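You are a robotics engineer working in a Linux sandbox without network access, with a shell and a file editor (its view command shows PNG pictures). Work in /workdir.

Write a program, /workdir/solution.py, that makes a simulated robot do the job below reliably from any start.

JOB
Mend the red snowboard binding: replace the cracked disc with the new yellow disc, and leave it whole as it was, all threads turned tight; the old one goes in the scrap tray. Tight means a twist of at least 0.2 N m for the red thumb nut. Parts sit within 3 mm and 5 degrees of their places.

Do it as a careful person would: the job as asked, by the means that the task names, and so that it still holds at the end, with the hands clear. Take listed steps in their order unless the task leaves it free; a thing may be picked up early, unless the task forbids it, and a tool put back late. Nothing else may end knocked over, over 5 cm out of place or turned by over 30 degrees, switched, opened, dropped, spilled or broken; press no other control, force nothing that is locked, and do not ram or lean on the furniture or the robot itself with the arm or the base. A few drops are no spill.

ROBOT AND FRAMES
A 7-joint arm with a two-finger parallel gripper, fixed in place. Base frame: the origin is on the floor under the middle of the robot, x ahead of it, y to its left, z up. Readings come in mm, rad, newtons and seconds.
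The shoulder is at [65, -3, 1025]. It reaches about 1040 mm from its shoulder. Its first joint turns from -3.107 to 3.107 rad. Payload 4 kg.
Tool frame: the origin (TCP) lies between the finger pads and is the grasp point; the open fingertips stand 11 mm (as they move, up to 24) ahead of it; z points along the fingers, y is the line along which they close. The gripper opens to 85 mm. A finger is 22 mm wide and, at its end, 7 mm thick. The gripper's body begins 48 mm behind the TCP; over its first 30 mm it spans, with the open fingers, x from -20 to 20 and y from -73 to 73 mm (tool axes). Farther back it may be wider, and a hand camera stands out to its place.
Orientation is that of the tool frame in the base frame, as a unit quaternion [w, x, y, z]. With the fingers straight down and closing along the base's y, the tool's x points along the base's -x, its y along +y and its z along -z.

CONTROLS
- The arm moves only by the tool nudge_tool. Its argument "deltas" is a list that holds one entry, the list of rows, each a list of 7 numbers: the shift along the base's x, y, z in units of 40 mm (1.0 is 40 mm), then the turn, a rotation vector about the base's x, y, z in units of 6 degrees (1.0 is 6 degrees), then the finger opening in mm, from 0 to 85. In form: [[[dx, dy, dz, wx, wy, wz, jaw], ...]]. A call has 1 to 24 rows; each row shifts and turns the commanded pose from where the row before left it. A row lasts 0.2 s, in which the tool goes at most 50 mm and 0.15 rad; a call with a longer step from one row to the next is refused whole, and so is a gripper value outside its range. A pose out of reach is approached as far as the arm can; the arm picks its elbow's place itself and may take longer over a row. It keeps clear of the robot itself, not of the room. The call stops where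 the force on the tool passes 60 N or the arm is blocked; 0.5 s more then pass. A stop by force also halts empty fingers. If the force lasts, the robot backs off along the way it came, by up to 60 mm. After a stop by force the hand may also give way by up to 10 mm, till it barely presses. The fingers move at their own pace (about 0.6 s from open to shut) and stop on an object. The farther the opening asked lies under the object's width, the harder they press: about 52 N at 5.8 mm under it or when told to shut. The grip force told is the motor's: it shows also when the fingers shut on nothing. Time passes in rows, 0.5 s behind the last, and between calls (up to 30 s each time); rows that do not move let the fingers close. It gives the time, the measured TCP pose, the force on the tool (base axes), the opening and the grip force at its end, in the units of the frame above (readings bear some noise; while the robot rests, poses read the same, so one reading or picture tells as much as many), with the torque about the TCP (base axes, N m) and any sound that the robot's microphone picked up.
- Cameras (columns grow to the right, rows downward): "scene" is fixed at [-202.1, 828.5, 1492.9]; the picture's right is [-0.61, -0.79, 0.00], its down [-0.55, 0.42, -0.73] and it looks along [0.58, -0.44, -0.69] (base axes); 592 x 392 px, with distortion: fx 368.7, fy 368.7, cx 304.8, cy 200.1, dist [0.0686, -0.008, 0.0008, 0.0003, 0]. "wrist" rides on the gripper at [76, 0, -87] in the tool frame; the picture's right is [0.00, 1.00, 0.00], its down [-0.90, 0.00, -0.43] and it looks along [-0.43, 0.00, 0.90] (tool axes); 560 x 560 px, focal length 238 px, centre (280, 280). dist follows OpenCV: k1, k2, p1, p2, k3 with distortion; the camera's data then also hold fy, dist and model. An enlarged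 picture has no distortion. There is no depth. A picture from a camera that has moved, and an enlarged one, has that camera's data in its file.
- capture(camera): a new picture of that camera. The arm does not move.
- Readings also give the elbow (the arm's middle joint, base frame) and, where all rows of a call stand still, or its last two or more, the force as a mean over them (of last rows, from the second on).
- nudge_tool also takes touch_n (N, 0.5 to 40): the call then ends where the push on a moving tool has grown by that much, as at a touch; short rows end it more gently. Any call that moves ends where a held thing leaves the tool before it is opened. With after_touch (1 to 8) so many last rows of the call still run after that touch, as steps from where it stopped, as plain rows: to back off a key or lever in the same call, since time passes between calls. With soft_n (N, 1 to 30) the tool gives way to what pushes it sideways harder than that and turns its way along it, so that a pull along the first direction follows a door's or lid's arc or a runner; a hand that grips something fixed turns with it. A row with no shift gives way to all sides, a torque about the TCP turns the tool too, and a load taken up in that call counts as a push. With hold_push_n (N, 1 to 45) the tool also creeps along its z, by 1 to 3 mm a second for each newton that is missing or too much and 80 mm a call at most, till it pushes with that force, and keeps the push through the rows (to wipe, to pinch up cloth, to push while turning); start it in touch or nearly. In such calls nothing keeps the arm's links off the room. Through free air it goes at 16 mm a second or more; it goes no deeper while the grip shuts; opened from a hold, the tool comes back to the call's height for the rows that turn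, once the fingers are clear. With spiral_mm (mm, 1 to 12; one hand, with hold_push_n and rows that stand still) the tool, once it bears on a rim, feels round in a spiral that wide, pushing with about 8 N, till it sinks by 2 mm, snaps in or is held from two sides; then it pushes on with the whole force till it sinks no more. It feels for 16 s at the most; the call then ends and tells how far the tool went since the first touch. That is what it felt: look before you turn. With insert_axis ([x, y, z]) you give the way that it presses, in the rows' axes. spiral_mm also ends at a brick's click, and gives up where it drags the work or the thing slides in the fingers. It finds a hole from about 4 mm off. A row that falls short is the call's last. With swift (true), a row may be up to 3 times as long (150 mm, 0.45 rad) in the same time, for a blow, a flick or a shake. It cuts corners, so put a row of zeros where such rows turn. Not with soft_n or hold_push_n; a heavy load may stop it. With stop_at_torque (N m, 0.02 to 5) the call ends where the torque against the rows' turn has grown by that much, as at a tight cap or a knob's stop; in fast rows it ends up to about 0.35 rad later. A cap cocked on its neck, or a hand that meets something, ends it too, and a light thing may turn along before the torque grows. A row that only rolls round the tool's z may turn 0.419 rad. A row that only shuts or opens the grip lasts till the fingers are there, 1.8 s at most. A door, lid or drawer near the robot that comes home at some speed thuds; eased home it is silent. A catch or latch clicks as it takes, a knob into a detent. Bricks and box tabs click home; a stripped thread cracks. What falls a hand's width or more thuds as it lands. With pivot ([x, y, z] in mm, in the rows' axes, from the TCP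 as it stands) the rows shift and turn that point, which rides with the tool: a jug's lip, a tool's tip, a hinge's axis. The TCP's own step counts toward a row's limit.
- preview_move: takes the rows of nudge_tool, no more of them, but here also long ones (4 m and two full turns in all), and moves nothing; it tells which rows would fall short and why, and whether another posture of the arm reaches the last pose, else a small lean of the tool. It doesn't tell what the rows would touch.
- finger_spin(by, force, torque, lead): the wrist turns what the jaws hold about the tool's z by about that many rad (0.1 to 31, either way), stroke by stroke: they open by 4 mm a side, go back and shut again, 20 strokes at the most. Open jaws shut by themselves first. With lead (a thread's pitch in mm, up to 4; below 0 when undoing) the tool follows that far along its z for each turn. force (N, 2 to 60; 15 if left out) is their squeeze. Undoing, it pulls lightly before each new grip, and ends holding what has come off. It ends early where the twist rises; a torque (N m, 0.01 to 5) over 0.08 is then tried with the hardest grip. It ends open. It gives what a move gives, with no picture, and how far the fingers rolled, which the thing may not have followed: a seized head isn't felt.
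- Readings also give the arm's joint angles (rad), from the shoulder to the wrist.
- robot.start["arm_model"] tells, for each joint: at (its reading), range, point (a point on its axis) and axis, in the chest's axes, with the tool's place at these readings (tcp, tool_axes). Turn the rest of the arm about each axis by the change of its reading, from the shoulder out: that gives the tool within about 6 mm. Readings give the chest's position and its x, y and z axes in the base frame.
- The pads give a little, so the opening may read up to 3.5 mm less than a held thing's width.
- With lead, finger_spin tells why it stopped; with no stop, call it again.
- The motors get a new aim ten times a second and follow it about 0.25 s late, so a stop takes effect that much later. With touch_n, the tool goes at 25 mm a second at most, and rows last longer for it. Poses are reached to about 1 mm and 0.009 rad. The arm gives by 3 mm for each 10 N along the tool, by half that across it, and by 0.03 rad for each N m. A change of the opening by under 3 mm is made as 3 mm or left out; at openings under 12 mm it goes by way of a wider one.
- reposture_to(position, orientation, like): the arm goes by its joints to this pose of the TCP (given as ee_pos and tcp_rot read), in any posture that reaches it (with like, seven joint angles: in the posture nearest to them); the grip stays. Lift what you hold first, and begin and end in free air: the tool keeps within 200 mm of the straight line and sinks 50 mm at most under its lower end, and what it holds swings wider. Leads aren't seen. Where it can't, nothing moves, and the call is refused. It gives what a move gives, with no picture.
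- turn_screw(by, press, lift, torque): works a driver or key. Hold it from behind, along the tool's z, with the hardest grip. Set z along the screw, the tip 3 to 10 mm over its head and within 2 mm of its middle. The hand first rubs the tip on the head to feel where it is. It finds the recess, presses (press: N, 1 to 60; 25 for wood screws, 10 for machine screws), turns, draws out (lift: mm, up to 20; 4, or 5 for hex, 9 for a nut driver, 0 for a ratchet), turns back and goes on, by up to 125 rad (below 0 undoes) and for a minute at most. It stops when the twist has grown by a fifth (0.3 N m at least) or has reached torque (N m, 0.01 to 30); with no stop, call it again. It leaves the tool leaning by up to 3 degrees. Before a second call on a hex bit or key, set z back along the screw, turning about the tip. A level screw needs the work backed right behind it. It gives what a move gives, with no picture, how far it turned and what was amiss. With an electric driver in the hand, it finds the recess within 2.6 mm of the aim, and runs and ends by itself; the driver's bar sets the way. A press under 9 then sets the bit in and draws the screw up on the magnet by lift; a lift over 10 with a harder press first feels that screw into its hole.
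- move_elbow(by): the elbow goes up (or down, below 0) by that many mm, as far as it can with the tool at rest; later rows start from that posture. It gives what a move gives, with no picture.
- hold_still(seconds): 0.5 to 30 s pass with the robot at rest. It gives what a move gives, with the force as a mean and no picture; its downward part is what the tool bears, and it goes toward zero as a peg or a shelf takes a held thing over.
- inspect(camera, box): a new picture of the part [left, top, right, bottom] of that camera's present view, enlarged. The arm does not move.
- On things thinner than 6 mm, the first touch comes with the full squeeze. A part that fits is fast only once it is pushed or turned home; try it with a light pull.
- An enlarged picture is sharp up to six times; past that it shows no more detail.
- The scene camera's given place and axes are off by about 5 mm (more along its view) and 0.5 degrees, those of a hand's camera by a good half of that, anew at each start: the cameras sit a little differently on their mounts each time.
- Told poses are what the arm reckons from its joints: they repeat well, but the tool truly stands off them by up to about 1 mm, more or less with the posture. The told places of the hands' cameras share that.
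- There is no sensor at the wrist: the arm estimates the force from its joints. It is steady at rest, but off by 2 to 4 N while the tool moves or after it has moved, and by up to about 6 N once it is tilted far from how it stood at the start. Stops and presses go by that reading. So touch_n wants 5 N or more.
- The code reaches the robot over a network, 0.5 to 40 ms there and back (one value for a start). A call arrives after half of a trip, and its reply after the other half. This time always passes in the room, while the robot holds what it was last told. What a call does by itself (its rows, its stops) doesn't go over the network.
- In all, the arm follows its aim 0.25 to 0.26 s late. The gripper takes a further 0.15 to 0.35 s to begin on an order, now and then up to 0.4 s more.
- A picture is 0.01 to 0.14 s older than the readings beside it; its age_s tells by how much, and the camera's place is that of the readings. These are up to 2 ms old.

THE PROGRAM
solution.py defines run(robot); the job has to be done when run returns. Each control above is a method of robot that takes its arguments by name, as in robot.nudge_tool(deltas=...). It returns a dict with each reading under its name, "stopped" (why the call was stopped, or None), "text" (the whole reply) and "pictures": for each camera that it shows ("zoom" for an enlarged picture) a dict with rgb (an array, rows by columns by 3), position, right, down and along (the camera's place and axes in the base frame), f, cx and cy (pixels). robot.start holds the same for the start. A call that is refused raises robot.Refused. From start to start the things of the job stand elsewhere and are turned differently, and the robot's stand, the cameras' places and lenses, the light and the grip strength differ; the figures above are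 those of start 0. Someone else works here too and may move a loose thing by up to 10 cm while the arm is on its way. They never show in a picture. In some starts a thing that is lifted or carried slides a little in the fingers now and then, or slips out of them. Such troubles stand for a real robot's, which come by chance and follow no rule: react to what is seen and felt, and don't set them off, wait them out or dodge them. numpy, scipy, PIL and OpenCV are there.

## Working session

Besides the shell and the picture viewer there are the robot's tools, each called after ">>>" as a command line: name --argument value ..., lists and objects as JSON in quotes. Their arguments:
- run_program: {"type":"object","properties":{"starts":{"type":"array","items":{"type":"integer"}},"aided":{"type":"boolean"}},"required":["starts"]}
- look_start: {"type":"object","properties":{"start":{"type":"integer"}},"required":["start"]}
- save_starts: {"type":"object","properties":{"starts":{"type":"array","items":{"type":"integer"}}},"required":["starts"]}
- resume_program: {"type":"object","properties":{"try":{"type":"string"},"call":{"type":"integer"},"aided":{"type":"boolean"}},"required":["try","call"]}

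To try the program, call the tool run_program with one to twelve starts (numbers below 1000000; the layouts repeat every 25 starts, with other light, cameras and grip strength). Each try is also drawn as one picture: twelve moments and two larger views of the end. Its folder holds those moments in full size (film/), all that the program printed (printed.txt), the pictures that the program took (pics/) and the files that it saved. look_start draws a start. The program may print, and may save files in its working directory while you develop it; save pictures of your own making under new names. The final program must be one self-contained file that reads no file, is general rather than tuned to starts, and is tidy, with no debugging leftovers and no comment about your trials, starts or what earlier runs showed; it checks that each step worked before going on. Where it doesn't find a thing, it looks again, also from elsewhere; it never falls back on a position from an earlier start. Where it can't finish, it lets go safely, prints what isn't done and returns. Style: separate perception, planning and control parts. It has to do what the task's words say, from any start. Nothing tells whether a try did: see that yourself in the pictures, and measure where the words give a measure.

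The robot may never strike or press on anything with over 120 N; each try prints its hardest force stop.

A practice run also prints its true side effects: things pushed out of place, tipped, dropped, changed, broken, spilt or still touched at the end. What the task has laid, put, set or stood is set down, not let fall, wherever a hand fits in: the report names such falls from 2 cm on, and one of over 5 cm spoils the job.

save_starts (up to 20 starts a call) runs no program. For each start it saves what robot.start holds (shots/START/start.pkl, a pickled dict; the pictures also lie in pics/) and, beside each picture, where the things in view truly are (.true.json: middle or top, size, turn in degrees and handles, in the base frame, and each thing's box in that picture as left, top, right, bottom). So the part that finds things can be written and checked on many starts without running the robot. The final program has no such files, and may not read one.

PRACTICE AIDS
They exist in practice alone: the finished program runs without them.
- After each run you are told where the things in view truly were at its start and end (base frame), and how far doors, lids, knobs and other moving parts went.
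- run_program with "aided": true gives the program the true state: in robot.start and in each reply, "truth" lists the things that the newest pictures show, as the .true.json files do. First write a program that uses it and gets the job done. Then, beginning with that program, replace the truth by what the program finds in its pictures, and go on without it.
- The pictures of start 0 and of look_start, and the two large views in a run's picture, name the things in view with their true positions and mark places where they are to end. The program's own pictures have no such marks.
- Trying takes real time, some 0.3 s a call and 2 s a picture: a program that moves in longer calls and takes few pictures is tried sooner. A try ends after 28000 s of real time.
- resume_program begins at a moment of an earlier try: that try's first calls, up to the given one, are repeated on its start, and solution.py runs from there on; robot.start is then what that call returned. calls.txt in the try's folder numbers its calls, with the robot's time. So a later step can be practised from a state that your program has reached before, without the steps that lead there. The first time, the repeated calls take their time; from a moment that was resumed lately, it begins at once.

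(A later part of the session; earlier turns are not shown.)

```bash
cd /workdir; cat src/g_arm.py; cat src/a_head.py
```

```text
# ================================================================ control: the arm

class Arm:
    """Moves the tool and keeps the latest readings, all in the frame `self.frame`."""

    GIVE = np.array([0.15, 0.15, 0.3])      # mm per newton, in the tool's axes

    def __init__(self, robot):
        self.robot, self.frame, self.reply = robot, HOME, robot.start
        self.reach = Reach(np.add(self.reply["chest position"], (60, 0, 0)))
        self.aim, self.jaw, self.sounds = self.tool, 85.0, []

    @property
    def tool(self):
        pose = shift(*self.reply["ee_pos"])
        pose[:3, :3] = Rotation.from_quat(np.roll(self.reply["tcp_rot"], -1)).as_matrix()
        return inv(self.frame) @ pose

    @property
    def force(self):
        return self.frame[:3, :3].T @ self.reply["wrist_force"]

    @property
    def width(self):
        return float(self.reply["grip_width"])

    def reframe(self, frame):
        """Go over to a frame given in the present one."""
        self.frame, self.aim = self.frame @ frame, inv(frame) @ self.aim
        self.reach.post = apply(inv(frame), self.reach.post)

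    def note(self, reply):
        """Take in a reply; returns why the call ended early, or None."""
        self.reply = reply
        self.sounds += [line for line in reply["text"].splitlines() if line.startswith("heard")]
        if reply["stopped"]:
            self.aim = self.tool
            if "left the tool" in reply["stopped"]:
                raise Slipped
        return reply["stopped"]

    def heard(self, sound):
        return any(sound in line for line in self.sounds)

    def send(self, poses, **options):
        """Run through the poses; returns why that ended early, or None."""
        for first in range(0, len(poses), 24):
            rows = []
            for pose in poses[first:first + 24]:
                offset, turn = pose[:3, 3] - self.aim[:3, 3], rotvec(pose @ inv(self.aim))
                rows.append([*self.frame[:3, :3] @ offset / 40, *self.frame[:3, :3] @ turn / 6, self.jaw])
                self.aim = pose
            stopped = self.note(self.robot.nudge_tool(deltas=[np.array(rows).tolist()], **options))
            if stopped:
                return stopped
        return None

    def move(self, goal, step=20.0, **options):
        return self.send(self.reach.route(self.aim, goal, step), **options)

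    def rest(self, rows=2, **options):
        return self.send([self.aim] * rows, **options)

    def set_jaw(self, opening):
        self.jaw = float(opening)
        self.rest(1)

    def travel(self, corners, step):
        """Go through free air by way of these poses."""
        poses = []
        for start, corner in zip([self.aim] + corners, corners):
            poses += self.reach.route(start, corner, step) + [corner]
        if self.send(poses):
            self.move(raised(self.aim, 20))
            raise Trouble("something is in the arm's way")
        sag = self.reach.elbow_sag(self.tool, apply(inv(self.frame), self.reply["elbow"]))
        if sag > 30:
            self.note(self.robot.move_elbow(by=float(sag - 5)))
        if not within(self.tool, self.aim, 3, 2):
            self.settle(corners[-1])

    def settle(self, goal):
        """Come to a pose nearby in free air as exactly as the arm can."""
        self.move(goal)
        for _ in range(3):
            self.rest(1)
            if within(self.tool, goal, 0.45, 0.3):
                break
            error, gain = inv(goal) @ self.tool, 1 if apart(self.tool, goal)[0] > 2 else 0.75
            self.aim = goal @ screw(gain * np.append(error[:3, 3], rotvec(error)))
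            self.move(goal)

    def feel(self, goal, force=7):
        """Go slowly toward a pose till something is touched; returns how far short of it the tool is."""
        self.move(goal, 4, touch_n=force)
        return apart(self.tool, goal)[0]

    def ease(self):
        """Give way till the tool no longer presses or pulls."""
        for _ in range(4):
            if length(self.force) < 6:
                break
            self.move(self.aim @ shift(*self.GIVE * (self.force @ self.aim[:3, :3])))
        self.aim = self.tool

    def press(self, most=50):
        """Push down ever harder till something snaps home; returns whether it did."""
        for wanted in (22, 32, 42, most, most, most):
            if self.heard("snap") or self.force[2] > most - 3:
                break
            if self.move(raised(self.aim, -max(wanted - self.force[2], 3) * 0.3), 3):
                break
        self.ease()
        return self.heard("snap")

    def is_held_down(self):
        """Try with a light pull whether what the fingers hold is fast."""
        start, height = self.aim, self.tool[2, 3]
        self.move(raised(start, 5))
        if self.tool[2, 3] > height + 2.5:
            return False
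        self.move(start)
        return True

    def roll_to(self, twist, rise=0.0, **options):
        """Roll the upright tool about its own axis to that twist, rising by `rise` first."""
        start, turn = raised(self.aim, rise), twist - self.reach.twist(self.aim)
        count = int(abs(turn) / 22) + 1
        return self.send([start] + [start @ rot_z(-turn * k / count) for k in range(1, count + 1)], **options)

    def tighten(self, torque):
        """Turn what lies between the fingers clockwise to that torque; returns whether it was reached."""
        for _ in range(4):
            self.note(self.robot.finger_spin(by=15, force=30, torque=torque, lead=PITCH))
            self.aim, self.jaw = self.tool, self.width
            if "torque asked for" in self.reply["text"]:
                return True
        return False
"""Replace the cracked disc of the red snowboard binding by the yellow one.

Lengths are in mm, angles in degrees, poses are 4 x 4 matrices.  The bench frame has its origin
on the board's top under the middle of the disc, x toward the heel, y toward the nose and z up.
Each part is modelled in that frame as it sits in the whole binding, so "in place" is the identity.
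"""
from collections import namedtuple
from functools import cached_property, lru_cache, partial

import cv2
import numpy as np
from scipy.interpolate import CubicSpline
from scipy.spatial import cKDTree
from scipy.spatial.transform import Rotation


class Trouble(Exception):
    """A step did not work and could not be put right."""


class Slipped(Exception):
    """The part is no longer in the fingers."""


# ================================================================ geometry

HOME = np.eye(4)


def ranked(costs, things):
    return sorted(zip(costs, things), key=lambda pair: pair[0])


def shift(x=0.0, y=0.0, z=0.0):
    pose = np.eye(4)
    pose[:3, 3] = x, y, z
    return pose


def spin(vector):
    """Rotation by a rotation vector given in degrees."""
    pose = np.eye(4)
    pose[:3, :3] = cv2.Rodrigues(np.radians(np.array(vector, float)))[0]
    return pose


def rot_x(angle):
    return spin((angle, 0, 0))


def rot_y(angle):
    return spin((0, angle, 0))


def rot_z(angle):
    return spin((0, 0, angle))


def yaws(period, step=15):
    return [rot_z(yaw) for yaw in range(0, period, step)]


def all_turns(count=72, step=24):
    """Turns spread evenly over all the ways in which a thing can lie."""
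    return [rot_z(yaw) @ rot_y(np.degrees(np.arccos(1 - (2 * k + 1) / count))) @ rot_z(137.5 * k)
            for k in range(count) for yaw in range(0, 360, step)]


def screw(values):
    """The pose made of a shift and a rotation vector, six numbers in all."""
    return shift(*values[:3]) @ spin(values[3:])


def inv(pose):
    return np.linalg.inv(pose)


def apply(pose, points):
    return np.asarray(points, float) @ pose[:3, :3].T + pose[:3, 3]


def about(point, turn):
    """The rotation `turn` made about a point."""
    return shift(*point) @ turn @ shift(*-np.asarray(point, float))


def rotvec(pose):
    return Rotation.from_matrix(pose[:3, :3]).as_rotvec(degrees=True)


def length(vector):
    return float(np.linalg.norm(vector))


def unit(vectors):
    vectors = np.asarray(vectors, float)
    return vectors / np.maximum(np.linalg.norm(vectors, axis=-1, keepdims=True), 1e-9)


def heading(vector):
    return float(np.degrees(np.arctan2(vector[1], vector[0])))


def tilt_of(pose):
    return float(np.degrees(np.arccos(np.clip(pose[2, 2], -1, 1))))


def wrap(angle, period=360):
    return (angle + period / 2) % period - period / 2


def raised(pose, height):
    return shift(0, 0, height) @ pose


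def backed(tool, distance):
    return tool @ shift(0, 0, -distance)


def apart(first, second, point=(0, 0, 0)):
    """How far two poses differ: in mm at a point of theirs, and in degrees."""
    return length(apply(first, point) - apply(second, point)), length(rotvec(first @ inv(second)))


def within(first, second, distance, angle, point=(0, 0, 0)):
    return bool(np.all(np.less(apart(first, second, point), (distance, angle))))
```

```bash
cd /workdir; cat src/h_job.py
```

```text
# ================================================================ control: looking, holding and carrying

BENCH_LEVEL = 770.0     # a first guess; the pictures and a touch tell the true height
LOOKOUTS = [(60, 380), (130, 170), (0, 0), (130, -180), (-110, -180), (-110, 170), (100, 560), (0, -400)]
STRAIGHT_ON = [(0, -5), (0, -20), (0, 10), (0, 20), (0, 30)]
FROM_ASIDE = np.array([(sign * side, pitch) for side, pitch in (
    (55, -20), (55, 15), (100, -20), (25, 25), (10, 35), (10, -30), (100, 20), (55, -38), (55, 38)
) for sign in (1, -1)])


def on_table(points):
    return (points[..., 0] > -200) & (points[..., 0] < 340) & (points[..., 1] > -500) & (points[..., 1] < 650)


class Worker:
    """Finds parts, takes them, carries them and sets them down, and deals with what goes wrong in that."""

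    def __init__(self, robot):
        self.arm, self.bench = Arm(robot), Bench()
        self.reach, self.eyes = self.arm.reach, Eyes(self.arm)
        self.planner = Planner(self.bench, self.reach)
        self.load = self.grip = self.hold = self.source = None

    # ---------------------------------------------------------------- moving

    def go(self, goal, jaw=None):
        """Take the tool to a pose, over whatever lies between; an empty hand opens to `jaw` on the way."""
        if jaw is not None and not self.load:
            self.arm.jaw = jaw
        jaws = self.arm.width, self.arm.width if self.load else self.arm.jaw
        corners = self.planner.way(self.arm.aim, goal, jaws, self.load, self.hold)
        self.arm.travel(corners, 25 if self.load else 36)
        self.follow()

    def follow(self):
        """Check that the load is still in the fingers, and note where that puts it."""
        if self.load:
            self.load.pose = self.arm.tool @ inv(self.hold)
            if self.arm.width < max(self.grip.width - 12, 2.5):
                raise Slipped

    def face(self, point, distance, angles=STRAIGHT_ON):
        """Aim the hand camera at a point, if the arm can."""
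        tool = next(self.planner.viewpoints(self.eyes.mount, np.array(point, float), distance, angles, self.load), None)
        if tool is not None:
            self.go(tool, 85)
        return tool is not None

    def touch(self, point, doubt):
        """How far over a point the surface lies, felt with the shut fingers from `doubt` above."""
        tool = raised(hand_pose(point, lean_and_facing(self.arm.aim)[1]), tip_reach(0))
        self.go(raised(tool, doubt), 0)
        for _ in range(3):
            self.arm.feel(raised(tool, -0.55 * doubt))
            height = self.arm.tool[2, 3] - tool[2, 3]
            if height < doubt / 2:
                break
        self.arm.move(raised(self.arm.tool, 30))
        return height

    # ---------------------------------------------------------------- the first look

    def survey(self):
        """Find the binding, make it the frame of all that follows, and calibrate the hand camera on it."""
        whole = joined([(part.mesh, part.pose) for part in self.bench.binding])
        self.arm.reframe(self.spot_binding(whole))
        self.arm.travel([raised(self.arm.aim, max(260 - self.arm.aim[2, 3], 0))], 36)
        side, views = np.sign(self.reach.twist(self.arm.aim)) or 1, []
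        for turn, distance, pitch in ((100 * side, 280, -5), (0, 240, -20), (-100 * side, 260, -5)):
            if not self.face((0, 0, 40), distance, [(turn, pitch), (turn, -5), (0.7 * turn, 5)]):
                raise Trouble("the binding is out of reach")
            views.append(self.eyes.wrist(whole.points, 12 if views else 50))
            if len(views) == 1:
                self.reframe(recognise(views, whole, RED, [], whole.middle, [rot_z(yaw) for yaw in (-8, 0, 8)],
                                       [30, 30, 30, 0.05, 0.05, 9])[0], views)
        self.calibrate(whole, views, 0, 20)
        self.calibrate(whole, views, self.touch((0, -120, 0), 40), 0.01)
        self.eyes.balance = grey_balance(views, [(whole, HOME)])

    def spot_binding(self, whole):
        """The binding's rough pose, from the scene camera or else from a sweep of the hand camera."""
        def in_reach(points):
            return np.linalg.norm(points[..., :2] - self.reach.post[:2], axis=-1) < 900

        pose = find_binding(self.eyes.scene(), whole, BENCH_LEVEL, in_reach)
        first = self.reach.outward(self.arm.tool[:3, 3])
        for swing in (0, 25, 50, 25, 0, -25, -50):
            if pose is not None:
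                return pose
            point = apply(shift(*self.reach.post[:2]) @ rot_z(first + swing), (560, 0, BENCH_LEVEL))
            self.arm.travel(list(self.reach.viewpoints(self.eyes.mount, point, 450, [(0, 10), (0, 20)]))[:1], 36)
            pose = find_binding(self.eyes.wrist(), whole, BENCH_LEVEL, in_reach)
        raise Trouble("the red binding is nowhere to be seen")

    def reframe(self, frame, views):
        self.arm.reframe(frame)
        for view in views:
            view.pose, view.tool = inv(frame) @ view.pose, inv(frame) @ view.tool

    def calibrate(self, whole, views, level, doubt):
        pose, agreement, correction = fit(views, whole, shift(0, 0, level), [], [20, 20, doubt, 0.05, 0.05, 5], 10,
                                          pivot=shift(0, 0, level), camera_spread=[3, 3, 8, 0.5, 0.5, 0.5])
        if agreement < SURE:
            raise Trouble("the red binding does not look as it should")
        self.eyes.mount = self.eyes.mount @ correction
        self.reframe(shift(*pose[:3, 3]) @ rot_z(heading(pose[:3, 0])), views)

    # ---------------------------------------------------------------- finding parts

    def confirm(self, part, spread=ON_LEVEL, sure=SURE):
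        """Look from here whether a part lies about where it was; if so, note its exact pose."""
        view, others = self.eyes.wrist(apply(part.pose, part.mesh.points), 20), self.bench.bodies(part)
        pose, agreement, _ = fit([view], part.mesh, part.pose, others, spread, min(part.mesh.radius / 3, 9))
        if agreement > sure:
            part.note(pose, part.pose)
        return agreement > sure

    def look_at(self, part, spread=ON_LEVEL):
        return self.face(part.middle, 170 + part.mesh.radius) and self.confirm(part, spread)

    def locate(self, part):
        """Look at a part where it should be, and search for it if it is not there."""
        if not self.look_at(part):
            self.search(part)

    def sweep(self, part):
        """Look over the table, first where a part was last; yields the spots that have its colour."""
        last, tried = np.array(LOOKOUTS[0]) if part.pose is None else part.middle[:2], []
        part.pose, part.fast = None, False
        for place in [None] * bool(self.load) + [last] + sorted(LOOKOUTS, key=lambda place: length(last - place)):
            if place is None or self.face((*place, 0), 360):
                view, others = self.eyes.wrist(), self.bench.bodies()
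                points = [first_met(view, others, point)
                          for point in spots(view, part.mesh, part.material, others, -10, on_table)]
                for point in sorted(points, key=lambda point: length(point[:2] - last) // 220):
                    if all(length(point - other) > 15 for other in tried):
                        tried.append(point)
                        yield point

    def find_tray(self):
        tray = self.bench.tray
        for point in self.sweep(tray):
            view = self.eyes.wrist([point], 1.5 * tray.mesh.radius)
            pose, agreement = recognise([view], tray.mesh, PALE, self.bench.bodies(), point, yaws(180),
                                        ON_LEVEL, TABLE + tray.mesh.middle[2])
            if agreement > SURE_OF_TRAY and on_table(pose[:3, 3]):
                tray.pose = pose
                return
        raise Trouble("the scrap tray is nowhere to be found")

    def search(self, part):
        """Find a part anew."""
        last = HOME if part.pose is None else part.pose
        if not any(self.examine(part, point) for point in self.sweep(part)):
            raise Trouble(f"the {part.name} is nowhere to be found")
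        part.note(part.pose, last)

    def examine(self, part, point):
        """Look at a spot from two sides and see whether the part lies there."""
        views, angles = [], FROM_ASIDE * (-1 if self.reach.twist(self.arm.aim) < 0 else 1, 1)
        for tool in self.planner.two_viewpoints(self.eyes.mount, point, 190 + part.mesh.radius, angles, self.load):
            self.go(tool, 85)
            views.append(self.eyes.wrist([point], 1.3 * part.mesh.radius + 20))
        if not views:
            return False
        evidence = views, part.mesh, part.material, self.bench.bodies(), point
        pose, agreement = recognise(*evidence, yaws(360, 8), UPRIGHT, tries=6)
        if agreement < CERTAIN:
            fallen, better = recognise_anyhow(*evidence)
            if better > agreement + 0.04:
                pose, agreement = fallen, better
        part.pose = pose if agreement > SURE else None
        return agreement > SURE

    def sight_load(self):
        """See how the load sits in the fingers now; returns whether it was seen there."""
        part, error = self.load, HOME
        if part.sighting and within(part.sighting[0], self.hold, 15, 12):
            error = part.sighting[1]
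        view = self.eyes.wrist(apply(part.pose, part.mesh.points))
        self.follow()
        pose, agreement = find_in_hand(view, part.mesh, part.pose @ error, self.bench.bodies(part))
        if agreement > SURE_IN_HAND:
            self.hold = error @ inv(pose) @ view.tool
            self.follow()
        return agreement > SURE_IN_HAND

    def learn_sighting(self):
        """While the load still sits in its place, see how far a fit from this side is off."""
        part = self.load
        view = self.eyes.wrist(apply(part.pose, part.mesh.points))
        pose, agreement = find_in_hand(view, part.mesh, part.pose, self.bench.bodies(part))
        if agreement > SURE_IN_HAND:
            part.sighting = self.hold, inv(part.pose) @ pose

    # ---------------------------------------------------------------- taking and setting down

    def take(self, part, transfer):
        """Shut the fingers on a part; False if it is not where the transfer was planned for."""
        grip, planned = transfer.grip, part.pose
        self.go(backed(part.pose @ grip.pose, STAND_OFF), grip.opening)
        if not part.fast:
            if not self.confirm(part):
                self.search(part)
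            if not within(part.pose, planned, 8, 8, grip.pose[:3, 3]):
                return False
            self.go(backed(part.pose @ grip.pose, STAND_OFF), grip.opening)
        tool = part.pose @ grip.pose
        self.arm.settle(backed(tool, 35))
        if self.arm.feel(tool, 9) < 3 or self.arm.feel(tool, 12) < 3:
            self.arm.set_jaw(0)
            self.arm.rest()
            if abs(self.arm.width - grip.width) < 4 and self.arm.width > 2.5:
                self.load, self.grip, self.hold, self.source = part, grip, inv(part.pose) @ self.arm.tool, part.pose
                return True
        self.let_go(grip.opening)
        part.mistrust(grip)
        self.search(part)
        return False

    def let_go(self, opening):
        self.load = None
        self.arm.ease()
        self.arm.set_jaw(opening)
        self.arm.move(backed(self.arm.aim, STAND_OFF), 15)

    def hover(self, goal, height):
        """Hold the load exactly over a goal, however it may have slid on the way."""
        self.go(raised(goal, height + self.load.slack - 3) @ self.hold)
        for _ in range(4):
            self.sight_load()
            if within(self.load.pose, raised(goal, height), 0.6, 0.5, self.load.mesh.middle):
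                break
            if self.arm.feel(raised(goal, height) @ self.hold, 10) < 3:
                self.arm.settle(raised(goal, height) @ self.hold)
            self.follow()

    def set_down(self, goal):
        """Lower the load till it stands and let go; returns whether it stays so."""
        part = self.load
        self.go(raised(goal, part.slack + 3) @ self.hold)
        self.sight_load()
        self.arm.feel(raised(goal, 8) @ self.hold, 10)
        for _ in range(3):
            self.arm.feel(raised(goal, -6) @ self.hold, 6)
            self.follow()
            if part.height_over(goal) < 4:
                part.pose = goal
                break
        self.let_go(self.grip.opening)
        if not self.confirm(part):
            self.locate(part)
        return within(part.pose, goal, 12, 12, part.mesh.middle)

    def lower_into(self, goal):
        """Feel the load into what takes it; returns whether it went in."""
        for _ in range(2):
            gap = self.arm.feel(raised(goal, -5) @ self.hold) - 5
            if gap < 3.5:
                break
        if gap > 3.5:
            self.arm.rest(5, hold_push_n=10, spiral_mm=3.5, insert_axis=[0, 0, -1])
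            self.arm.ease()
        self.follow()
        return self.load.height_over(goal) < 3.5

    def click_home(self, goal):
        """Press the load into its place; returns whether it clicked."""
        part = self.load
        for yaw in (0, 0, 1.5, -1.5, 0):
            self.hover(about(apply(goal, part.mesh.middle), rot_z(yaw)) @ goal, part.entry + 4)
            self.arm.sounds.clear()
            if self.lower_into(goal) and self.arm.press():
                part.pose, part.fast = goal, True
                self.let_go(self.grip.opening)
                return True
            self.arm.move(raised(self.arm.tool, part.entry + 6), 5)
        return self.put_aside()

    def carry_on(self, goals):
        """The goal to which the load can be brought most easily as it is held now, or None."""
        grip = self.grip._replace(pose=self.hold)
        transfer = self.planner.transfer(self.load, self.load.pose, goals, [grip], held=True)
        return transfer and transfer.goal

    def put_aside(self):
        """Set the load down in a free place, or else where it was taken from."""
        goal = self.carry_on(self.planner.stands(self.load))
        self.set_down(self.source if goal is None else goal)
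        return False

    def bring(self, part, goals, finish, free=None):
        """Take a part, `free` it and do `finish` with it at one of the goals; begin anew as often as that fails."""
        for _ in range(10):
            direct = self.planner.transfer(part, part.pose, goals, part.grips)
            transfer = direct or self.planner.stopover(part, goals)
            if (transfer is None or self.planner.would_hook(part)) and self.make_room(part):
                continue
            if transfer is None:
                raise Trouble(f"the {part.name} lies where the hand cannot take it")
            try:
                if self.take(part, transfer) and (free or self.lift)(part):
                    if (finish if direct else self.set_down)(transfer.goal) and direct:
                        return
            except Slipped:
                part.pose = self.arm.tool @ inv(self.hold)
                self.let_go(self.grip.opening)
                self.search(part)
        raise Trouble(f"the {part.name} could not be brought to its place")

    def make_room(self, part):
        """Move away the nearest loose part that may be in the way; returns whether there was one."""
        for other in self.bench.neighbours(part):
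            away = [pose for pose in self.planner.stands(other) if other.gap(part.middle, pose) > part.mesh.radius + 75]
            if self.planner.transfer(other, other.pose, away, other.grips):
                self.bring(other, away, self.set_down)
                return True
        return False

    def lift(self, part):
        """Draw the load straight up out of whatever holds it; returns whether it came."""
        if part.fast:
            self.learn_sighting()
        start, rise, pace = self.arm.aim, 12, 6
        if part.is_over_home():
            rise, pace = max(max(part.entry + 4, 19) - part.height_over(part.home), rise), 3
        self.arm.sounds.clear()
        self.arm.move(raised(start, rise), pace)
        self.follow()
        risen = self.arm.tool[2, 3] > start[2, 3] + rise - 5
        if risen and (self.sight_load() or self.arm.heard("pop") or not part.fast):
            part.fast = False
            return True
        self.arm.ease()
        self.arm.feel(start)
        part.pose = start @ inv(self.hold)
        self.let_go(self.grip.opening)
        self.locate(part)
        return False

    def give_up(self):
        """Set down what is in the fingers and take the hand away."""
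        try:
            if self.load:
                self.put_aside()
        except (Trouble, Slipped):
            if self.load:
                self.let_go(self.grip.opening)
        self.arm.move(raised(self.arm.tool, max(220 - self.arm.tool[2, 3], 0)), touch_n=15)


# ================================================================ control: the job

NUT_TORQUE = 0.35
NUT_GRIP = 26.0     # height of the TCP over the underside of a nut that is turned


class Job(Worker):
    """The steps of the repair."""

    def steps(self):
        bench = self.bench
        clipped = [bench.strap, bench.highback, bench.footbed]
        yield "find the binding", self.survey
        yield "find the scrap tray", self.find_tray
        yield "find the yellow disc", partial(self.search, bench.new_disc)
        for part in clipped:
            yield f"take off the {part.name}", partial(self.bring, part, [part.park], self.set_down)
        yield "note how the baseplate lies", self.note_baseplate
        for nut in bench.nuts:
            yield "take off a thumb nut", partial(self.bring, nut, [nut.park], self.set_down, self.unscrew)
        yield "put the cracked disc in the scrap tray", self.scrap_old_disc
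        yield "keep the baseplate in its place", self.straighten_baseplate
        yield "fit the yellow disc", partial(self.bring, bench.new_disc, [HOME, rot_z(180)], self.seat)
        yield "keep the baseplate straight", self.straighten_baseplate
        for nut in bench.nuts:
            homes = [nut.home @ turn for turn in yaws(360, 30)]
            yield "tighten a thumb nut", partial(self.bring, nut, homes, self.screw_on, self.unscrew)
        yield "see how the baseplate lies", self.measure_baseplate
        for part in reversed(clipped):
            yield f"click the {part.name} home", partial(self.refit, part)
        yield "check the mended binding", self.check

    # ---------------------------------------------------------------- the baseplate, which is loose without the nuts

    def note_baseplate(self):
        """See how far a fit of the baseplate is off while it is still clamped."""
        plate = self.bench.baseplate
        self.locate(plate)
        plate.sighting, plate.pose = (HOME, plate.pose), HOME

    def measure_baseplate(self):
        plate = self.bench.baseplate
        self.locate(plate)
        plate.pose = plate.pose @ inv(plate.sighting[1])

    def straighten_baseplate(self):
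        plate = self.bench.baseplate
        for _ in range(3):
            self.measure_baseplate()
            if within(plate.pose, HOME, 1.3, 2):
                return
            plate.fast = True
            self.bring(plate, [HOME], self.slide_to, lambda _: True)

    def slide_to(self, goal):
        self.arm.feel(goal @ self.hold, 15)
        self.follow()
        self.let_go(self.grip.opening)
        return True

    # ---------------------------------------------------------------- the nuts

    def unscrew(self, nut):
        """Turn the nut in the fingers off its stud, if it is on one, and lift it."""
        if nut.is_over_home():
            self.hold = hand_pose((0, 0, NUT_GRIP), 0)
            for stroke in range(14):
                if stroke:
                    self.regrip(-WIDEST_TWIST)
                self.arm.roll_to(WIDEST_TWIST, 0.9)
                if (stroke > 4 or not nut.fast) and not self.arm.is_held_down():
                    break
            self.follow()
            nut.fast = False
        return self.lift(nut)

    def regrip(self, twist, point=None):
        """Open, roll back, and shut on the nut again, there or with the TCP at `point`."""
        self.arm.set_jaw(34)
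        if point is not None:
            self.arm.settle(hand_pose(point, lean_and_facing(self.arm.aim)[1]))
        self.arm.roll_to(twist)
        self.arm.set_jaw(0)

    def start_thread(self, goal):
        """Set the nut on its stud and give it one stroke; returns whether the thread has taken it."""
        nut = self.load
        goal = goal @ rot_z(self.reach.outward(goal[:3, 3]) + WIDEST_TWIST - lean_and_facing(goal @ self.hold)[1])
        self.hover(goal, nut.entry + 5)
        for _ in range(2):
            if self.arm.feel(raised(goal, nut.entry - 3) @ self.hold, 6) < 6:
                break
        start = raised(self.arm.aim, -1.5)
        self.arm.send([about(goal[:3, 3], rot_z(-angle)) @ start for angle in np.arange(0, 2 * WIDEST_TWIST + 1, 8)])
        return self.arm.is_held_down()

    def screw_on(self, goal):
        """Run the nut down its stud and tighten it; returns whether it got tight at the bottom."""
        nut = self.load
        if not any(self.start_thread(goal) for _ in range(3)):
            self.put_aside()
            nut.pose = nut.pose @ NUT_OVER      # its faces look alike, but only one takes the thread
            return False
        for stroke in range(6):
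            self.regrip(WIDEST_TWIST, None if stroke else apply(goal, (0, 0, nut.entry - 0.5 + NUT_GRIP)))
            if self.arm.roll_to(-WIDEST_TWIST, -0.9, stop_at_torque=0.3):
                break
        tight = self.arm.tighten(NUT_TORQUE)
        nut.pose = goal
        self.let_go(self.grip.opening)
        nut.fast = tight and self.touch(apply(goal, (0, 0, NUT_HEIGHT)), 12) < 2
        if not nut.fast:
            self.locate(nut)
        return nut.fast

    # ---------------------------------------------------------------- the discs

    def scrap_old_disc(self):
        tray, disc = self.bench.tray, self.bench.old_disc
        for _ in range(4):
            self.bring(disc, self.tray_places(), self.lay_in_tray)
            if not self.confirm(tray, sure=SURE_OF_TRAY):
                self.find_tray()
            if length(disc.middle - tray.middle) < 32:
                return
        raise Trouble("the cracked disc does not stay in the scrap tray")

    def tray_places(self):
        return [self.bench.tray.pose @ shift(0, 0, 3.5) @ turn for turn in yaws(360, 30)]

    def lay_in_tray(self, goal):
        """Bring the load over the tray, follow the tray if it has been moved, and set the load down."""
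        tray = self.bench.tray
        for _ in range(3):
            self.go(raised(goal, 38) @ self.hold)
            if not self.confirm(tray, sure=SURE_OF_TRAY):
                self.find_tray()
            if length((tray.pose - goal)[:2, 3]) < 5:
                self.set_down(goal)
                return True
            goal = self.carry_on(self.tray_places())
            if goal is None:
                break
        self.put_aside()
        return True

    def seat(self, goal):
        """Put the disc over the studs; returns whether it lies flat in the baseplate."""
        disc = self.load
        for _ in range(4):
            self.hover(goal, disc.entry + 4)
            if self.lower_into(goal):
                disc.pose = goal
                self.let_go(self.grip.opening)
                if not self.look_at(disc):
                    self.search(disc)
                seated = within(disc.pose, goal, 2.5, 4)
                disc.pose = goal if seated else disc.pose
                return seated
            self.arm.move(raised(self.arm.tool, 15))
        return self.put_aside()

    # ---------------------------------------------------------------- the parts that click in

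    def refit(self, part):
        part.home = self.bench.baseplate.pose
        self.bring(part, [part.home], self.click_home)

    def check(self):
        """See that all stands as it should, with the hand well clear of it."""
        bench = self.bench
        for part in (bench.strap, bench.highback, bench.footbed):
            if not (self.look_at(part) and within(part.pose, HOME, 3, 5, part.mesh.middle)):
                raise Trouble(f"the {part.name} is not seen in its place")


def run(robot):
    job = Job(robot)
    steps = list(job.steps())
    for done, (_, step) in enumerate(steps):
        try:
            step()
        except (Trouble, robot.Refused) as trouble:
            job.give_up()
            print(f"Stopped: {trouble}. Not done: " + "; ".join(name for name, _ in steps[done:]) + ".")
            return
    print("The binding is mended and the cracked disc lies in the scrap tray.")
```

```bash
cd /workdir; cat src/e_eyes.py; cat src/cc_grips.py
```

```text
ON_LEVEL = [8, 8, 0.3, 0.3, 0.3, 8]
UPRIGHT = [10, 10, 10, 0.3, 0.3, 15]
ANYHOW = [10, 10, 10, 15, 15, 15]
IN_FINGERS = [6, 0.7, 6, 2, 8, 2]
CERTAIN, SURE, SURE_OF_TRAY, SURE_IN_HAND = 0.82, 0.7, 0.62, 0.55     # shares of an outline that must agree


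def recognise(views, mesh, material, others, point, turns, spread, level=None, tries=4):
    """The best pose of a mesh near a point, starting from the given turns, and how well it agrees."""
    fits = [fit(views, mesh, pose, others, spread, mesh.radius / 8 + 2)[:2]
            for _, pose in guesses(views, mesh, material, others, point, turns, level)[:tries]]
    return max(((pose, agreement * any(is_in_sight(view, mesh, pose, others) for view in views))
                for pose, agreement in fits), key=lambda found: found[1])


def is_in_sight(view, mesh, pose, others):
    """Whether a fair part of a mesh in this pose is not hidden by other things."""
    local = apply(inv(view.pose) @ pose, mesh.cloud[::len(mesh.cloud) // 200])
    return np.mean(Cover(view, others).first(view.pixels(local))[0] > local[:, 2] - 2) > 0.4


def recognise_anyhow(views, mesh, material, others, point):
    """Like `recognise`, for a thing that may have fallen over in any way."""
    def likeliest(turns, count, angle):
        poses = [pose for _, pose in guesses(views, mesh, material, others, point, turns)]
        poses.sort(key=partial(is_sunk, mesh))
        return distinct([shift(*-pose[:3, 3]) @ pose for pose in poses], count, angle)

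    turns = all_turns()
    for keep, step in ((24, 12), (16, 8), (10, 5)):
        best = likeliest(turns, keep, 2 * step)
        turns = best + [spin(step * axis) @ turn for turn in best for axis in np.vstack([np.eye(3), -np.eye(3)])]
    pose, agreement = recognise(views, mesh, material, others, point, likeliest(turns, 8, 15), ANYHOW, tries=8)
    return pose, 0.0 if is_sunk(mesh, pose) else agreement


def is_sunk(mesh, pose):
    """Whether a mesh in this pose would lie in the board or the table rather than on them."""
    points = apply(pose, mesh.cloud[::10])
    return np.mean(points[:, 2] < ground(points) - 12) > 0.15


def distinct(turns, count, angle):
    """The first so many turns that differ from each other by more than an angle."""
    kept = []
    for turn in turns:
        if len(kept) < count and all(apart(turn, other)[1] > angle for other in kept):
            kept.append(turn)
    return kept


def find_binding(view, mesh, level, allowed):
    """The pose of the whole binding standing at about that level, or None."""
    found = [guesses([view], mesh, RED, [], point, yaws(360), level + mesh.middle[2])[0]
             for point in spots(view, mesh, RED, [], level + mesh.middle[2], allowed)]
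    likeness, pose = max(found, key=lambda guess: guess[0], default=(0, None))
    return fit([view], mesh, pose, [], [20, 20, 10, 0.05, 0.05, 10], 15)[0] if likeness > 0.55 else None


def find_in_hand(view, mesh, pose, others):
    """The pose of a held mesh that may have slid and swung from `pose`, and how well it agrees."""
    best = (pose, 0.0)
    for swing in (0, 7, -7, 15, -15, 25, -25, 35, -35, 45, -45):
        for slide in (0, 7, 14, 21, 28):
            start = shift(0, 0, -slide) @ view.tool @ rot_y(swing) @ inv(view.tool) @ pose
            found = fit([view], mesh, start, others, IN_FINGERS, 5, pivot=view.tool)[:2]
            best = max(best, found, key=lambda found: found[1])
            if best[1] > SURE:
                return best
    return best


def grey_balance(views, bodies):
    """Gains for red, green and blue that make the grey surfaces look grey."""
    colours = []
    for view in views:
        grid = pixel_grid(view.size / 2, 6, 45)
        colours.append(view.sample(grid)[Cover(view, bodies + view.hand()).chart(grid) == GREY, :3])
    grey = np.median(np.vstack(colours), axis=0)
    return grey.mean() / grey


def camera_pose(picture):
    pose = shift(*picture["position"])
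    pose[:3, :3] = np.transpose([picture["right"], picture["down"], picture["along"]])
    return pose


class Eyes:
    """Takes pictures and knows where they were taken from."""

    def __init__(self, arm):
        self.arm, self.lens = arm, arm.robot.start["pictures"]["wrist"]
        self.mount = inv(arm.tool) @ camera_pose(self.lens)
        self.balance = np.ones(3)

    def scene(self):
        picture = self.arm.robot.capture(camera="scene")["pictures"]["scene"]
        return View(picture, inv(self.arm.frame) @ camera_pose(picture))

    def wrist(self, points=None, spare=12):
        """The hand camera's whole view, or an enlargement of the points with some mm to spare."""
        self.arm.rest(1)
        camera = self.arm.tool @ self.mount
        if points is None:
            reply = self.arm.robot.capture(camera="wrist")
        else:
            reply = self.arm.robot.inspect(camera="wrist", box=self.box(apply(inv(camera), points), spare))
        picture = reply["pictures"]["wrist" if points is None else "zoom"]
        return View(picture, camera, self.balance, self.arm.tool, self.arm.width)

    def box(self, local, spare):
        """A square of the view round points given in the camera's frame."""
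        size = min(np.shape(self.lens["rgb"])[:2])
        scale = self.lens["f"] / np.maximum(local[:, 2:], 30)
        pixels = local[:, :2] * scale + (self.lens["cx"], self.lens["cy"])
        low, high = np.clip((pixels - spare * scale).min(0), 0, size), np.clip((pixels + spare * scale).max(0), 0, size)
        side = int(np.clip((high - low).max(), size / 6, size - 2))
        corner = np.clip((low + high - side) / 2, 0, size - side).astype(int).tolist()
        return corner + [corner[0] + side, corner[1] + side]
# ================================================================ the parts and the ways to hold them

DOWNWARD = np.diag([1.0, -1.0, -1.0, 1.0])
NUT_OVER = raised(DOWNWARD, NUT_HEIGHT)
Grip = namedtuple("Grip", "pose width opening cost")


def hand_pose(point, facing, tilt=0.0):
    """Fingers down with the camera's side toward `facing`, the tips swung that way by `tilt`."""
    return shift(*point) @ rot_z(facing) @ rot_y(-tilt) @ DOWNWARD


def swung(pose, width, opening, swings, cost=0):
    """A grip, also swung about the line along which the fingers close, and with the camera on the other side."""
    return [Grip(pose @ about((0, 0, 5), rot_y(swing)) @ rot_z(flip), width, opening, cost + abs(swing) + flip / 20)
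            for swing in swings for flip in (0, 180)]


def low_grip(floor, facing, tilt, width, opening, cost=0, back=0):
    """A grip on something low, drawn `back` from its middle, with the pads' lowest corner at the height `floor`."""
    pose = hand_pose((0, 0, 0), facing, tilt) @ shift(np.clip(tilt / 2.5, -10, 10) - back, 0, -tip_reach(width))
    lowest = apply(pose, [(x, 0, tip_reach(width)) for x in (-11, 11)])[:, 2].min()
    return Grip(raised(pose, floor - lowest), width, opening, cost + abs(tilt) + 2 * abs(back))


def carried_over(grips, turn):
    return [grip._replace(pose=turn @ grip.pose) for grip in grips]


def wall_grips(places):
    """Grips from all round on a thin wall, at places given by a point, the wall's normal and its thickness."""
    grips = []
    for point, normal, width in places:
        across = shift(*point) @ rot_z(heading(normal) - 90) @ rot_x(np.degrees(np.arcsin(unit(normal)[2])))
        grips += [Grip(backed(across @ rot_y(swing) @ rot_z(flip), tip_reach(width) - 9), width, width + 15, 0)
                  for swing in range(0, 360, 8) for flip in (0, 180)]
    return grips


def strap_grips():
    return swung(hand_pose((STRAP_X, 0, 90), 90), 43.5, 62, (0, -15, 15, -30, 30, -45, 45))


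def strap_wall_grips():
    legs = [((STRAP_X + x, side * y, z), (0, side, up), width) for side in (1, -1) for x in (-5, 5)
            for y, z, up, width in ((60.1, 50, 0.16, 7), (62.5, 33, 0, 3.6))]
    return wall_grips(legs + [((STRAP_X + x, 0, 88.2), (0, 0, 1), 11.5) for x in (-15, 15)])


def highback_grips():
    grips = []
    for side in (1, -1):
        wing = shift(89.3, -36.7 * side, 112.6) @ spin((23.4 * side, -4.7, 0)) @ hand_pose((0, 0, 0), 62 * side)
        grips += swung(wing, 6, 30, (0, -8, 8, -16, 16, -30, 30, -45, 45), cost=1 - side)
    return grips


def highback_wall_grips():
    wings = [((x, side * y, z), (out, side, down), 5) for side in (1, -1)
             for x, y, z, out, down in ((52, 61.3, 50, 0.22, 0), (60.4, 59.2, 50, 0.4, 0), (66, 55.2, 58, 0.8, -0.06),
                                        (81, 46, 92, 1.45, -0.2))]
    tabs = [((HIGHBACK_X, side * SOCKET_Y, 33), (0, 1, 0), 3.6) for side in (1, -1)]
    return wall_grips(wings + tabs + [((102, 0, 125), (1, 0, -0.16), 5), ((90, 0, 45), (1, 0, -0.16), 5)])


def footbed_grips(places):
    return [grip for x, width, opening in places
            for grip in swung(hand_pose((x, 0, 34), 0), width, opening, (0, -15, 15, -30, 30, -45, 45))]


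def baseplate_grips():
    return [grip for x in (STRAP_X, HIGHBACK_X) for side in (1, -1)
            for grip in swung(hand_pose((x, side * SOCKET_Y, 45), 0), 12.6, 26, (0, -15, 15))]


def disc_grips(tilts=(0, 10, 20, 25, 30, 35, 40, 45, 50, -15, -30)):
    return ([low_grip(FLANGE_TOP + 0.6, facing, tilt, 30, 43) for facing in (0, 180) for tilt in tilts]
            + [low_grip(FLANGE_TOP - 0.9, facing + askew, tilt, 80, 85, 20 + abs(askew))
               for facing in (90, 270) for askew in (0, -15, 15) for tilt in tilts])


def spare_disc_grips():
    spigot = [low_grip(0.6 - FLANGE_BOTTOM, facing, tilt, 76, 85)
              for facing in range(0, 360, 20) for tilt in (0, 25, 45, 55)]
    return disc_grips((56, 62, 68)) + carried_over(spigot, DOWNWARD)


def nut_grips(leans):
    return [low_grip(1.8, facing, tilt, 24, 34, back=back) for facing in range(0, 360, 10) for tilt, back in leans]


def spare_nut_grips():
    leaning = nut_grips([(12, 10), (-12, -10), (24, 9), (-24, -9), (36, 5), (-36, -5), (50, 2)])
    inverted = carried_over(nut_grips([(0, 0), (42, 0), (50, 0), (58, 0)]), NUT_OVER)
    on_edge = [low_grip(-6, facing, tilt, 24, 34) for facing in (0, 180) for tilt in (0, 20, -20)]
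    radial = [grip for turn in yaws(360, 10)
              for grip in carried_over(on_edge, raised(turn @ rot_y(90), NUT_HEIGHT / 2))]
    return leaning + inverted + radial + wall_grips([((0, 0, NUT_HEIGHT / 2), (0, 0, 1), NUT_HEIGHT)])


class Part:
    """A thing of the job, where it belongs, and what is known of it now."""

    def __init__(self, name, mesh, material, pose=HOME, grips=(), spare_grips=(), twins=(HOME,), park=None,
                 entry=0.0, slack=9.0, tips=((115, 80),)):
        self.name, self.mesh, self.material = name, mesh, material
        self.grips = list(grips)                # those with which it can be fitted
        self.spare_grips = list(spare_grips)    # those that serve only to stand it up
        self.twins = list(twins)                # turns after which it looks the same
        self.home = HOME if pose is None else pose
        self.park = park        # where it waits while the binding is open
        self.entry = entry      # how high over its place it first meets what takes it
        self.slack = slack      # how far it can slide down in the fingers and still be held
        self.tips = tips        # tilts beyond which it is tipped to a lesser one, from which it rights itself further
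        self.pose = pose        # None while it has not been found
        self.fast = pose is not None
        self.sighting = None    # a grip, and how far a fit from there is off

    @property
    def middle(self):
        return apply(self.pose, self.mesh.middle)

    def height_over(self, goal):
        return self.middle[2] - apply(goal, self.mesh.middle)[2]

    def note(self, pose, last):
        """Of the poses that look like the one seen, take the nearest to the last, and in doubt the upright one."""
        self.pose = min((pose @ twin for twin in self.twins), key=lambda twin: apart(twin, last)[1] + tilt_of(twin) / 3)

    def gap(self, point, pose):
        """How near to a point the part comes in this pose, seen from above."""
        return np.linalg.norm((apply(pose, self.mesh.cloud) - point)[:, :2], axis=1).min()

    def mistrust(self, missed):
        """Make the grips at the place where one has missed a later choice."""
        for grips in (self.grips, self.spare_grips):
            grips[:] = [grip._replace(cost=grip.cost + 12 * max(1 - apart(grip.pose, missed.pose)[0] / 30, 0))
                        for grip in grips]

    def is_over_home(self):
        """Whether it is in or just over its place."""
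        return length((self.middle - apply(self.home, self.mesh.middle))[:2]) < 6 and tilt_of(self.pose) < 12


def edge_stands():
    """Where the highback can stand: on its rim, with its tabs hanging over an edge of the board."""
    return [shift(0, y, 0) @ rot_z(turn) @ shift(-54.2 - edge, 0, -35.5)
            for y, edge in ((-160, 98.5), (128, 109)) for turn in (0, 180)]


def thumb_nut(home, park):
    twins = [turn @ side for turn in yaws(360, 2) for side in (HOME, NUT_OVER)]
    return Part("thumb nut", nut_mesh(), RED, home, nut_grips([(0, 0), (0, 6), (0, -6)]), spare_nut_grips(), twins,
                park, entry=6, tips=((115, 100), (60, 48)))


class Bench:
    """All that is known of the workplace."""

    def __init__(self):
        self.board = Part("board", joined([(bench_mesh(), HOME), (studs_mesh(), HOME)]), DECK)
        self.baseplate = Part("baseplate", baseplate_mesh(), RED, grips=baseplate_grips())
        self.strap = Part("strap", strap_mesh(), RED, HOME, strap_grips(), strap_wall_grips(),
                          (HOME, about((STRAP_X, 0, 0), rot_z(180))), shift(105, -160, -18.2), entry=15, slack=28)
        self.highback = Part("highback", highback_mesh(), RED, HOME, highback_grips(), highback_wall_grips(),
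                             park=edge_stands()[0], entry=15, slack=45)
        self.footbed = Part("footbed", footbed_mesh(), RED, HOME, footbed_grips([(10, 54, 74)]),
                            footbed_grips([(10, 54, 64), (66, 60, 70), (-57, 75, 85)]), park=shift(0, 135, -5),
                            entry=9, slack=28)
        self.nuts = [thumb_nut(shift(x, 0, BAR_TOP), shift(0, y, 0)) for x, y in ((STUD_X, -120), (-STUD_X, -185))]
        self.old_disc = Part("cracked disc", disc_mesh(BEIGE), BEIGE, HOME, disc_grips(), spare_disc_grips(), entry=23)
        self.new_disc = Part("yellow disc", disc_mesh(YELLOW), YELLOW, None, disc_grips(), spare_disc_grips(), entry=23)
        self.tray = Part("scrap tray", tray_mesh(), PALE, None)
        self.binding = [self.baseplate, self.old_disc, *self.nuts, self.footbed, self.highback, self.strap]
        self.parts = [self.board, *self.binding, self.new_disc, self.tray]

    def neighbours(self, part):
        """The loose parts near a part, the nearest first."""
        loose = [other for other in (*self.nuts, self.strap, self.footbed) if other is not part and not other.fast]
        gaps = [other.gap(part.middle, other.pose) for other in loose]
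        return [other for gap, other in ranked(gaps, loose) if gap < part.mesh.radius + 70]

    def bodies(self, *without):
        """The placed meshes of all parts but these."""
        return [(part.mesh, part.pose) for part in self.parts if part.pose is not None and part not in without]
```

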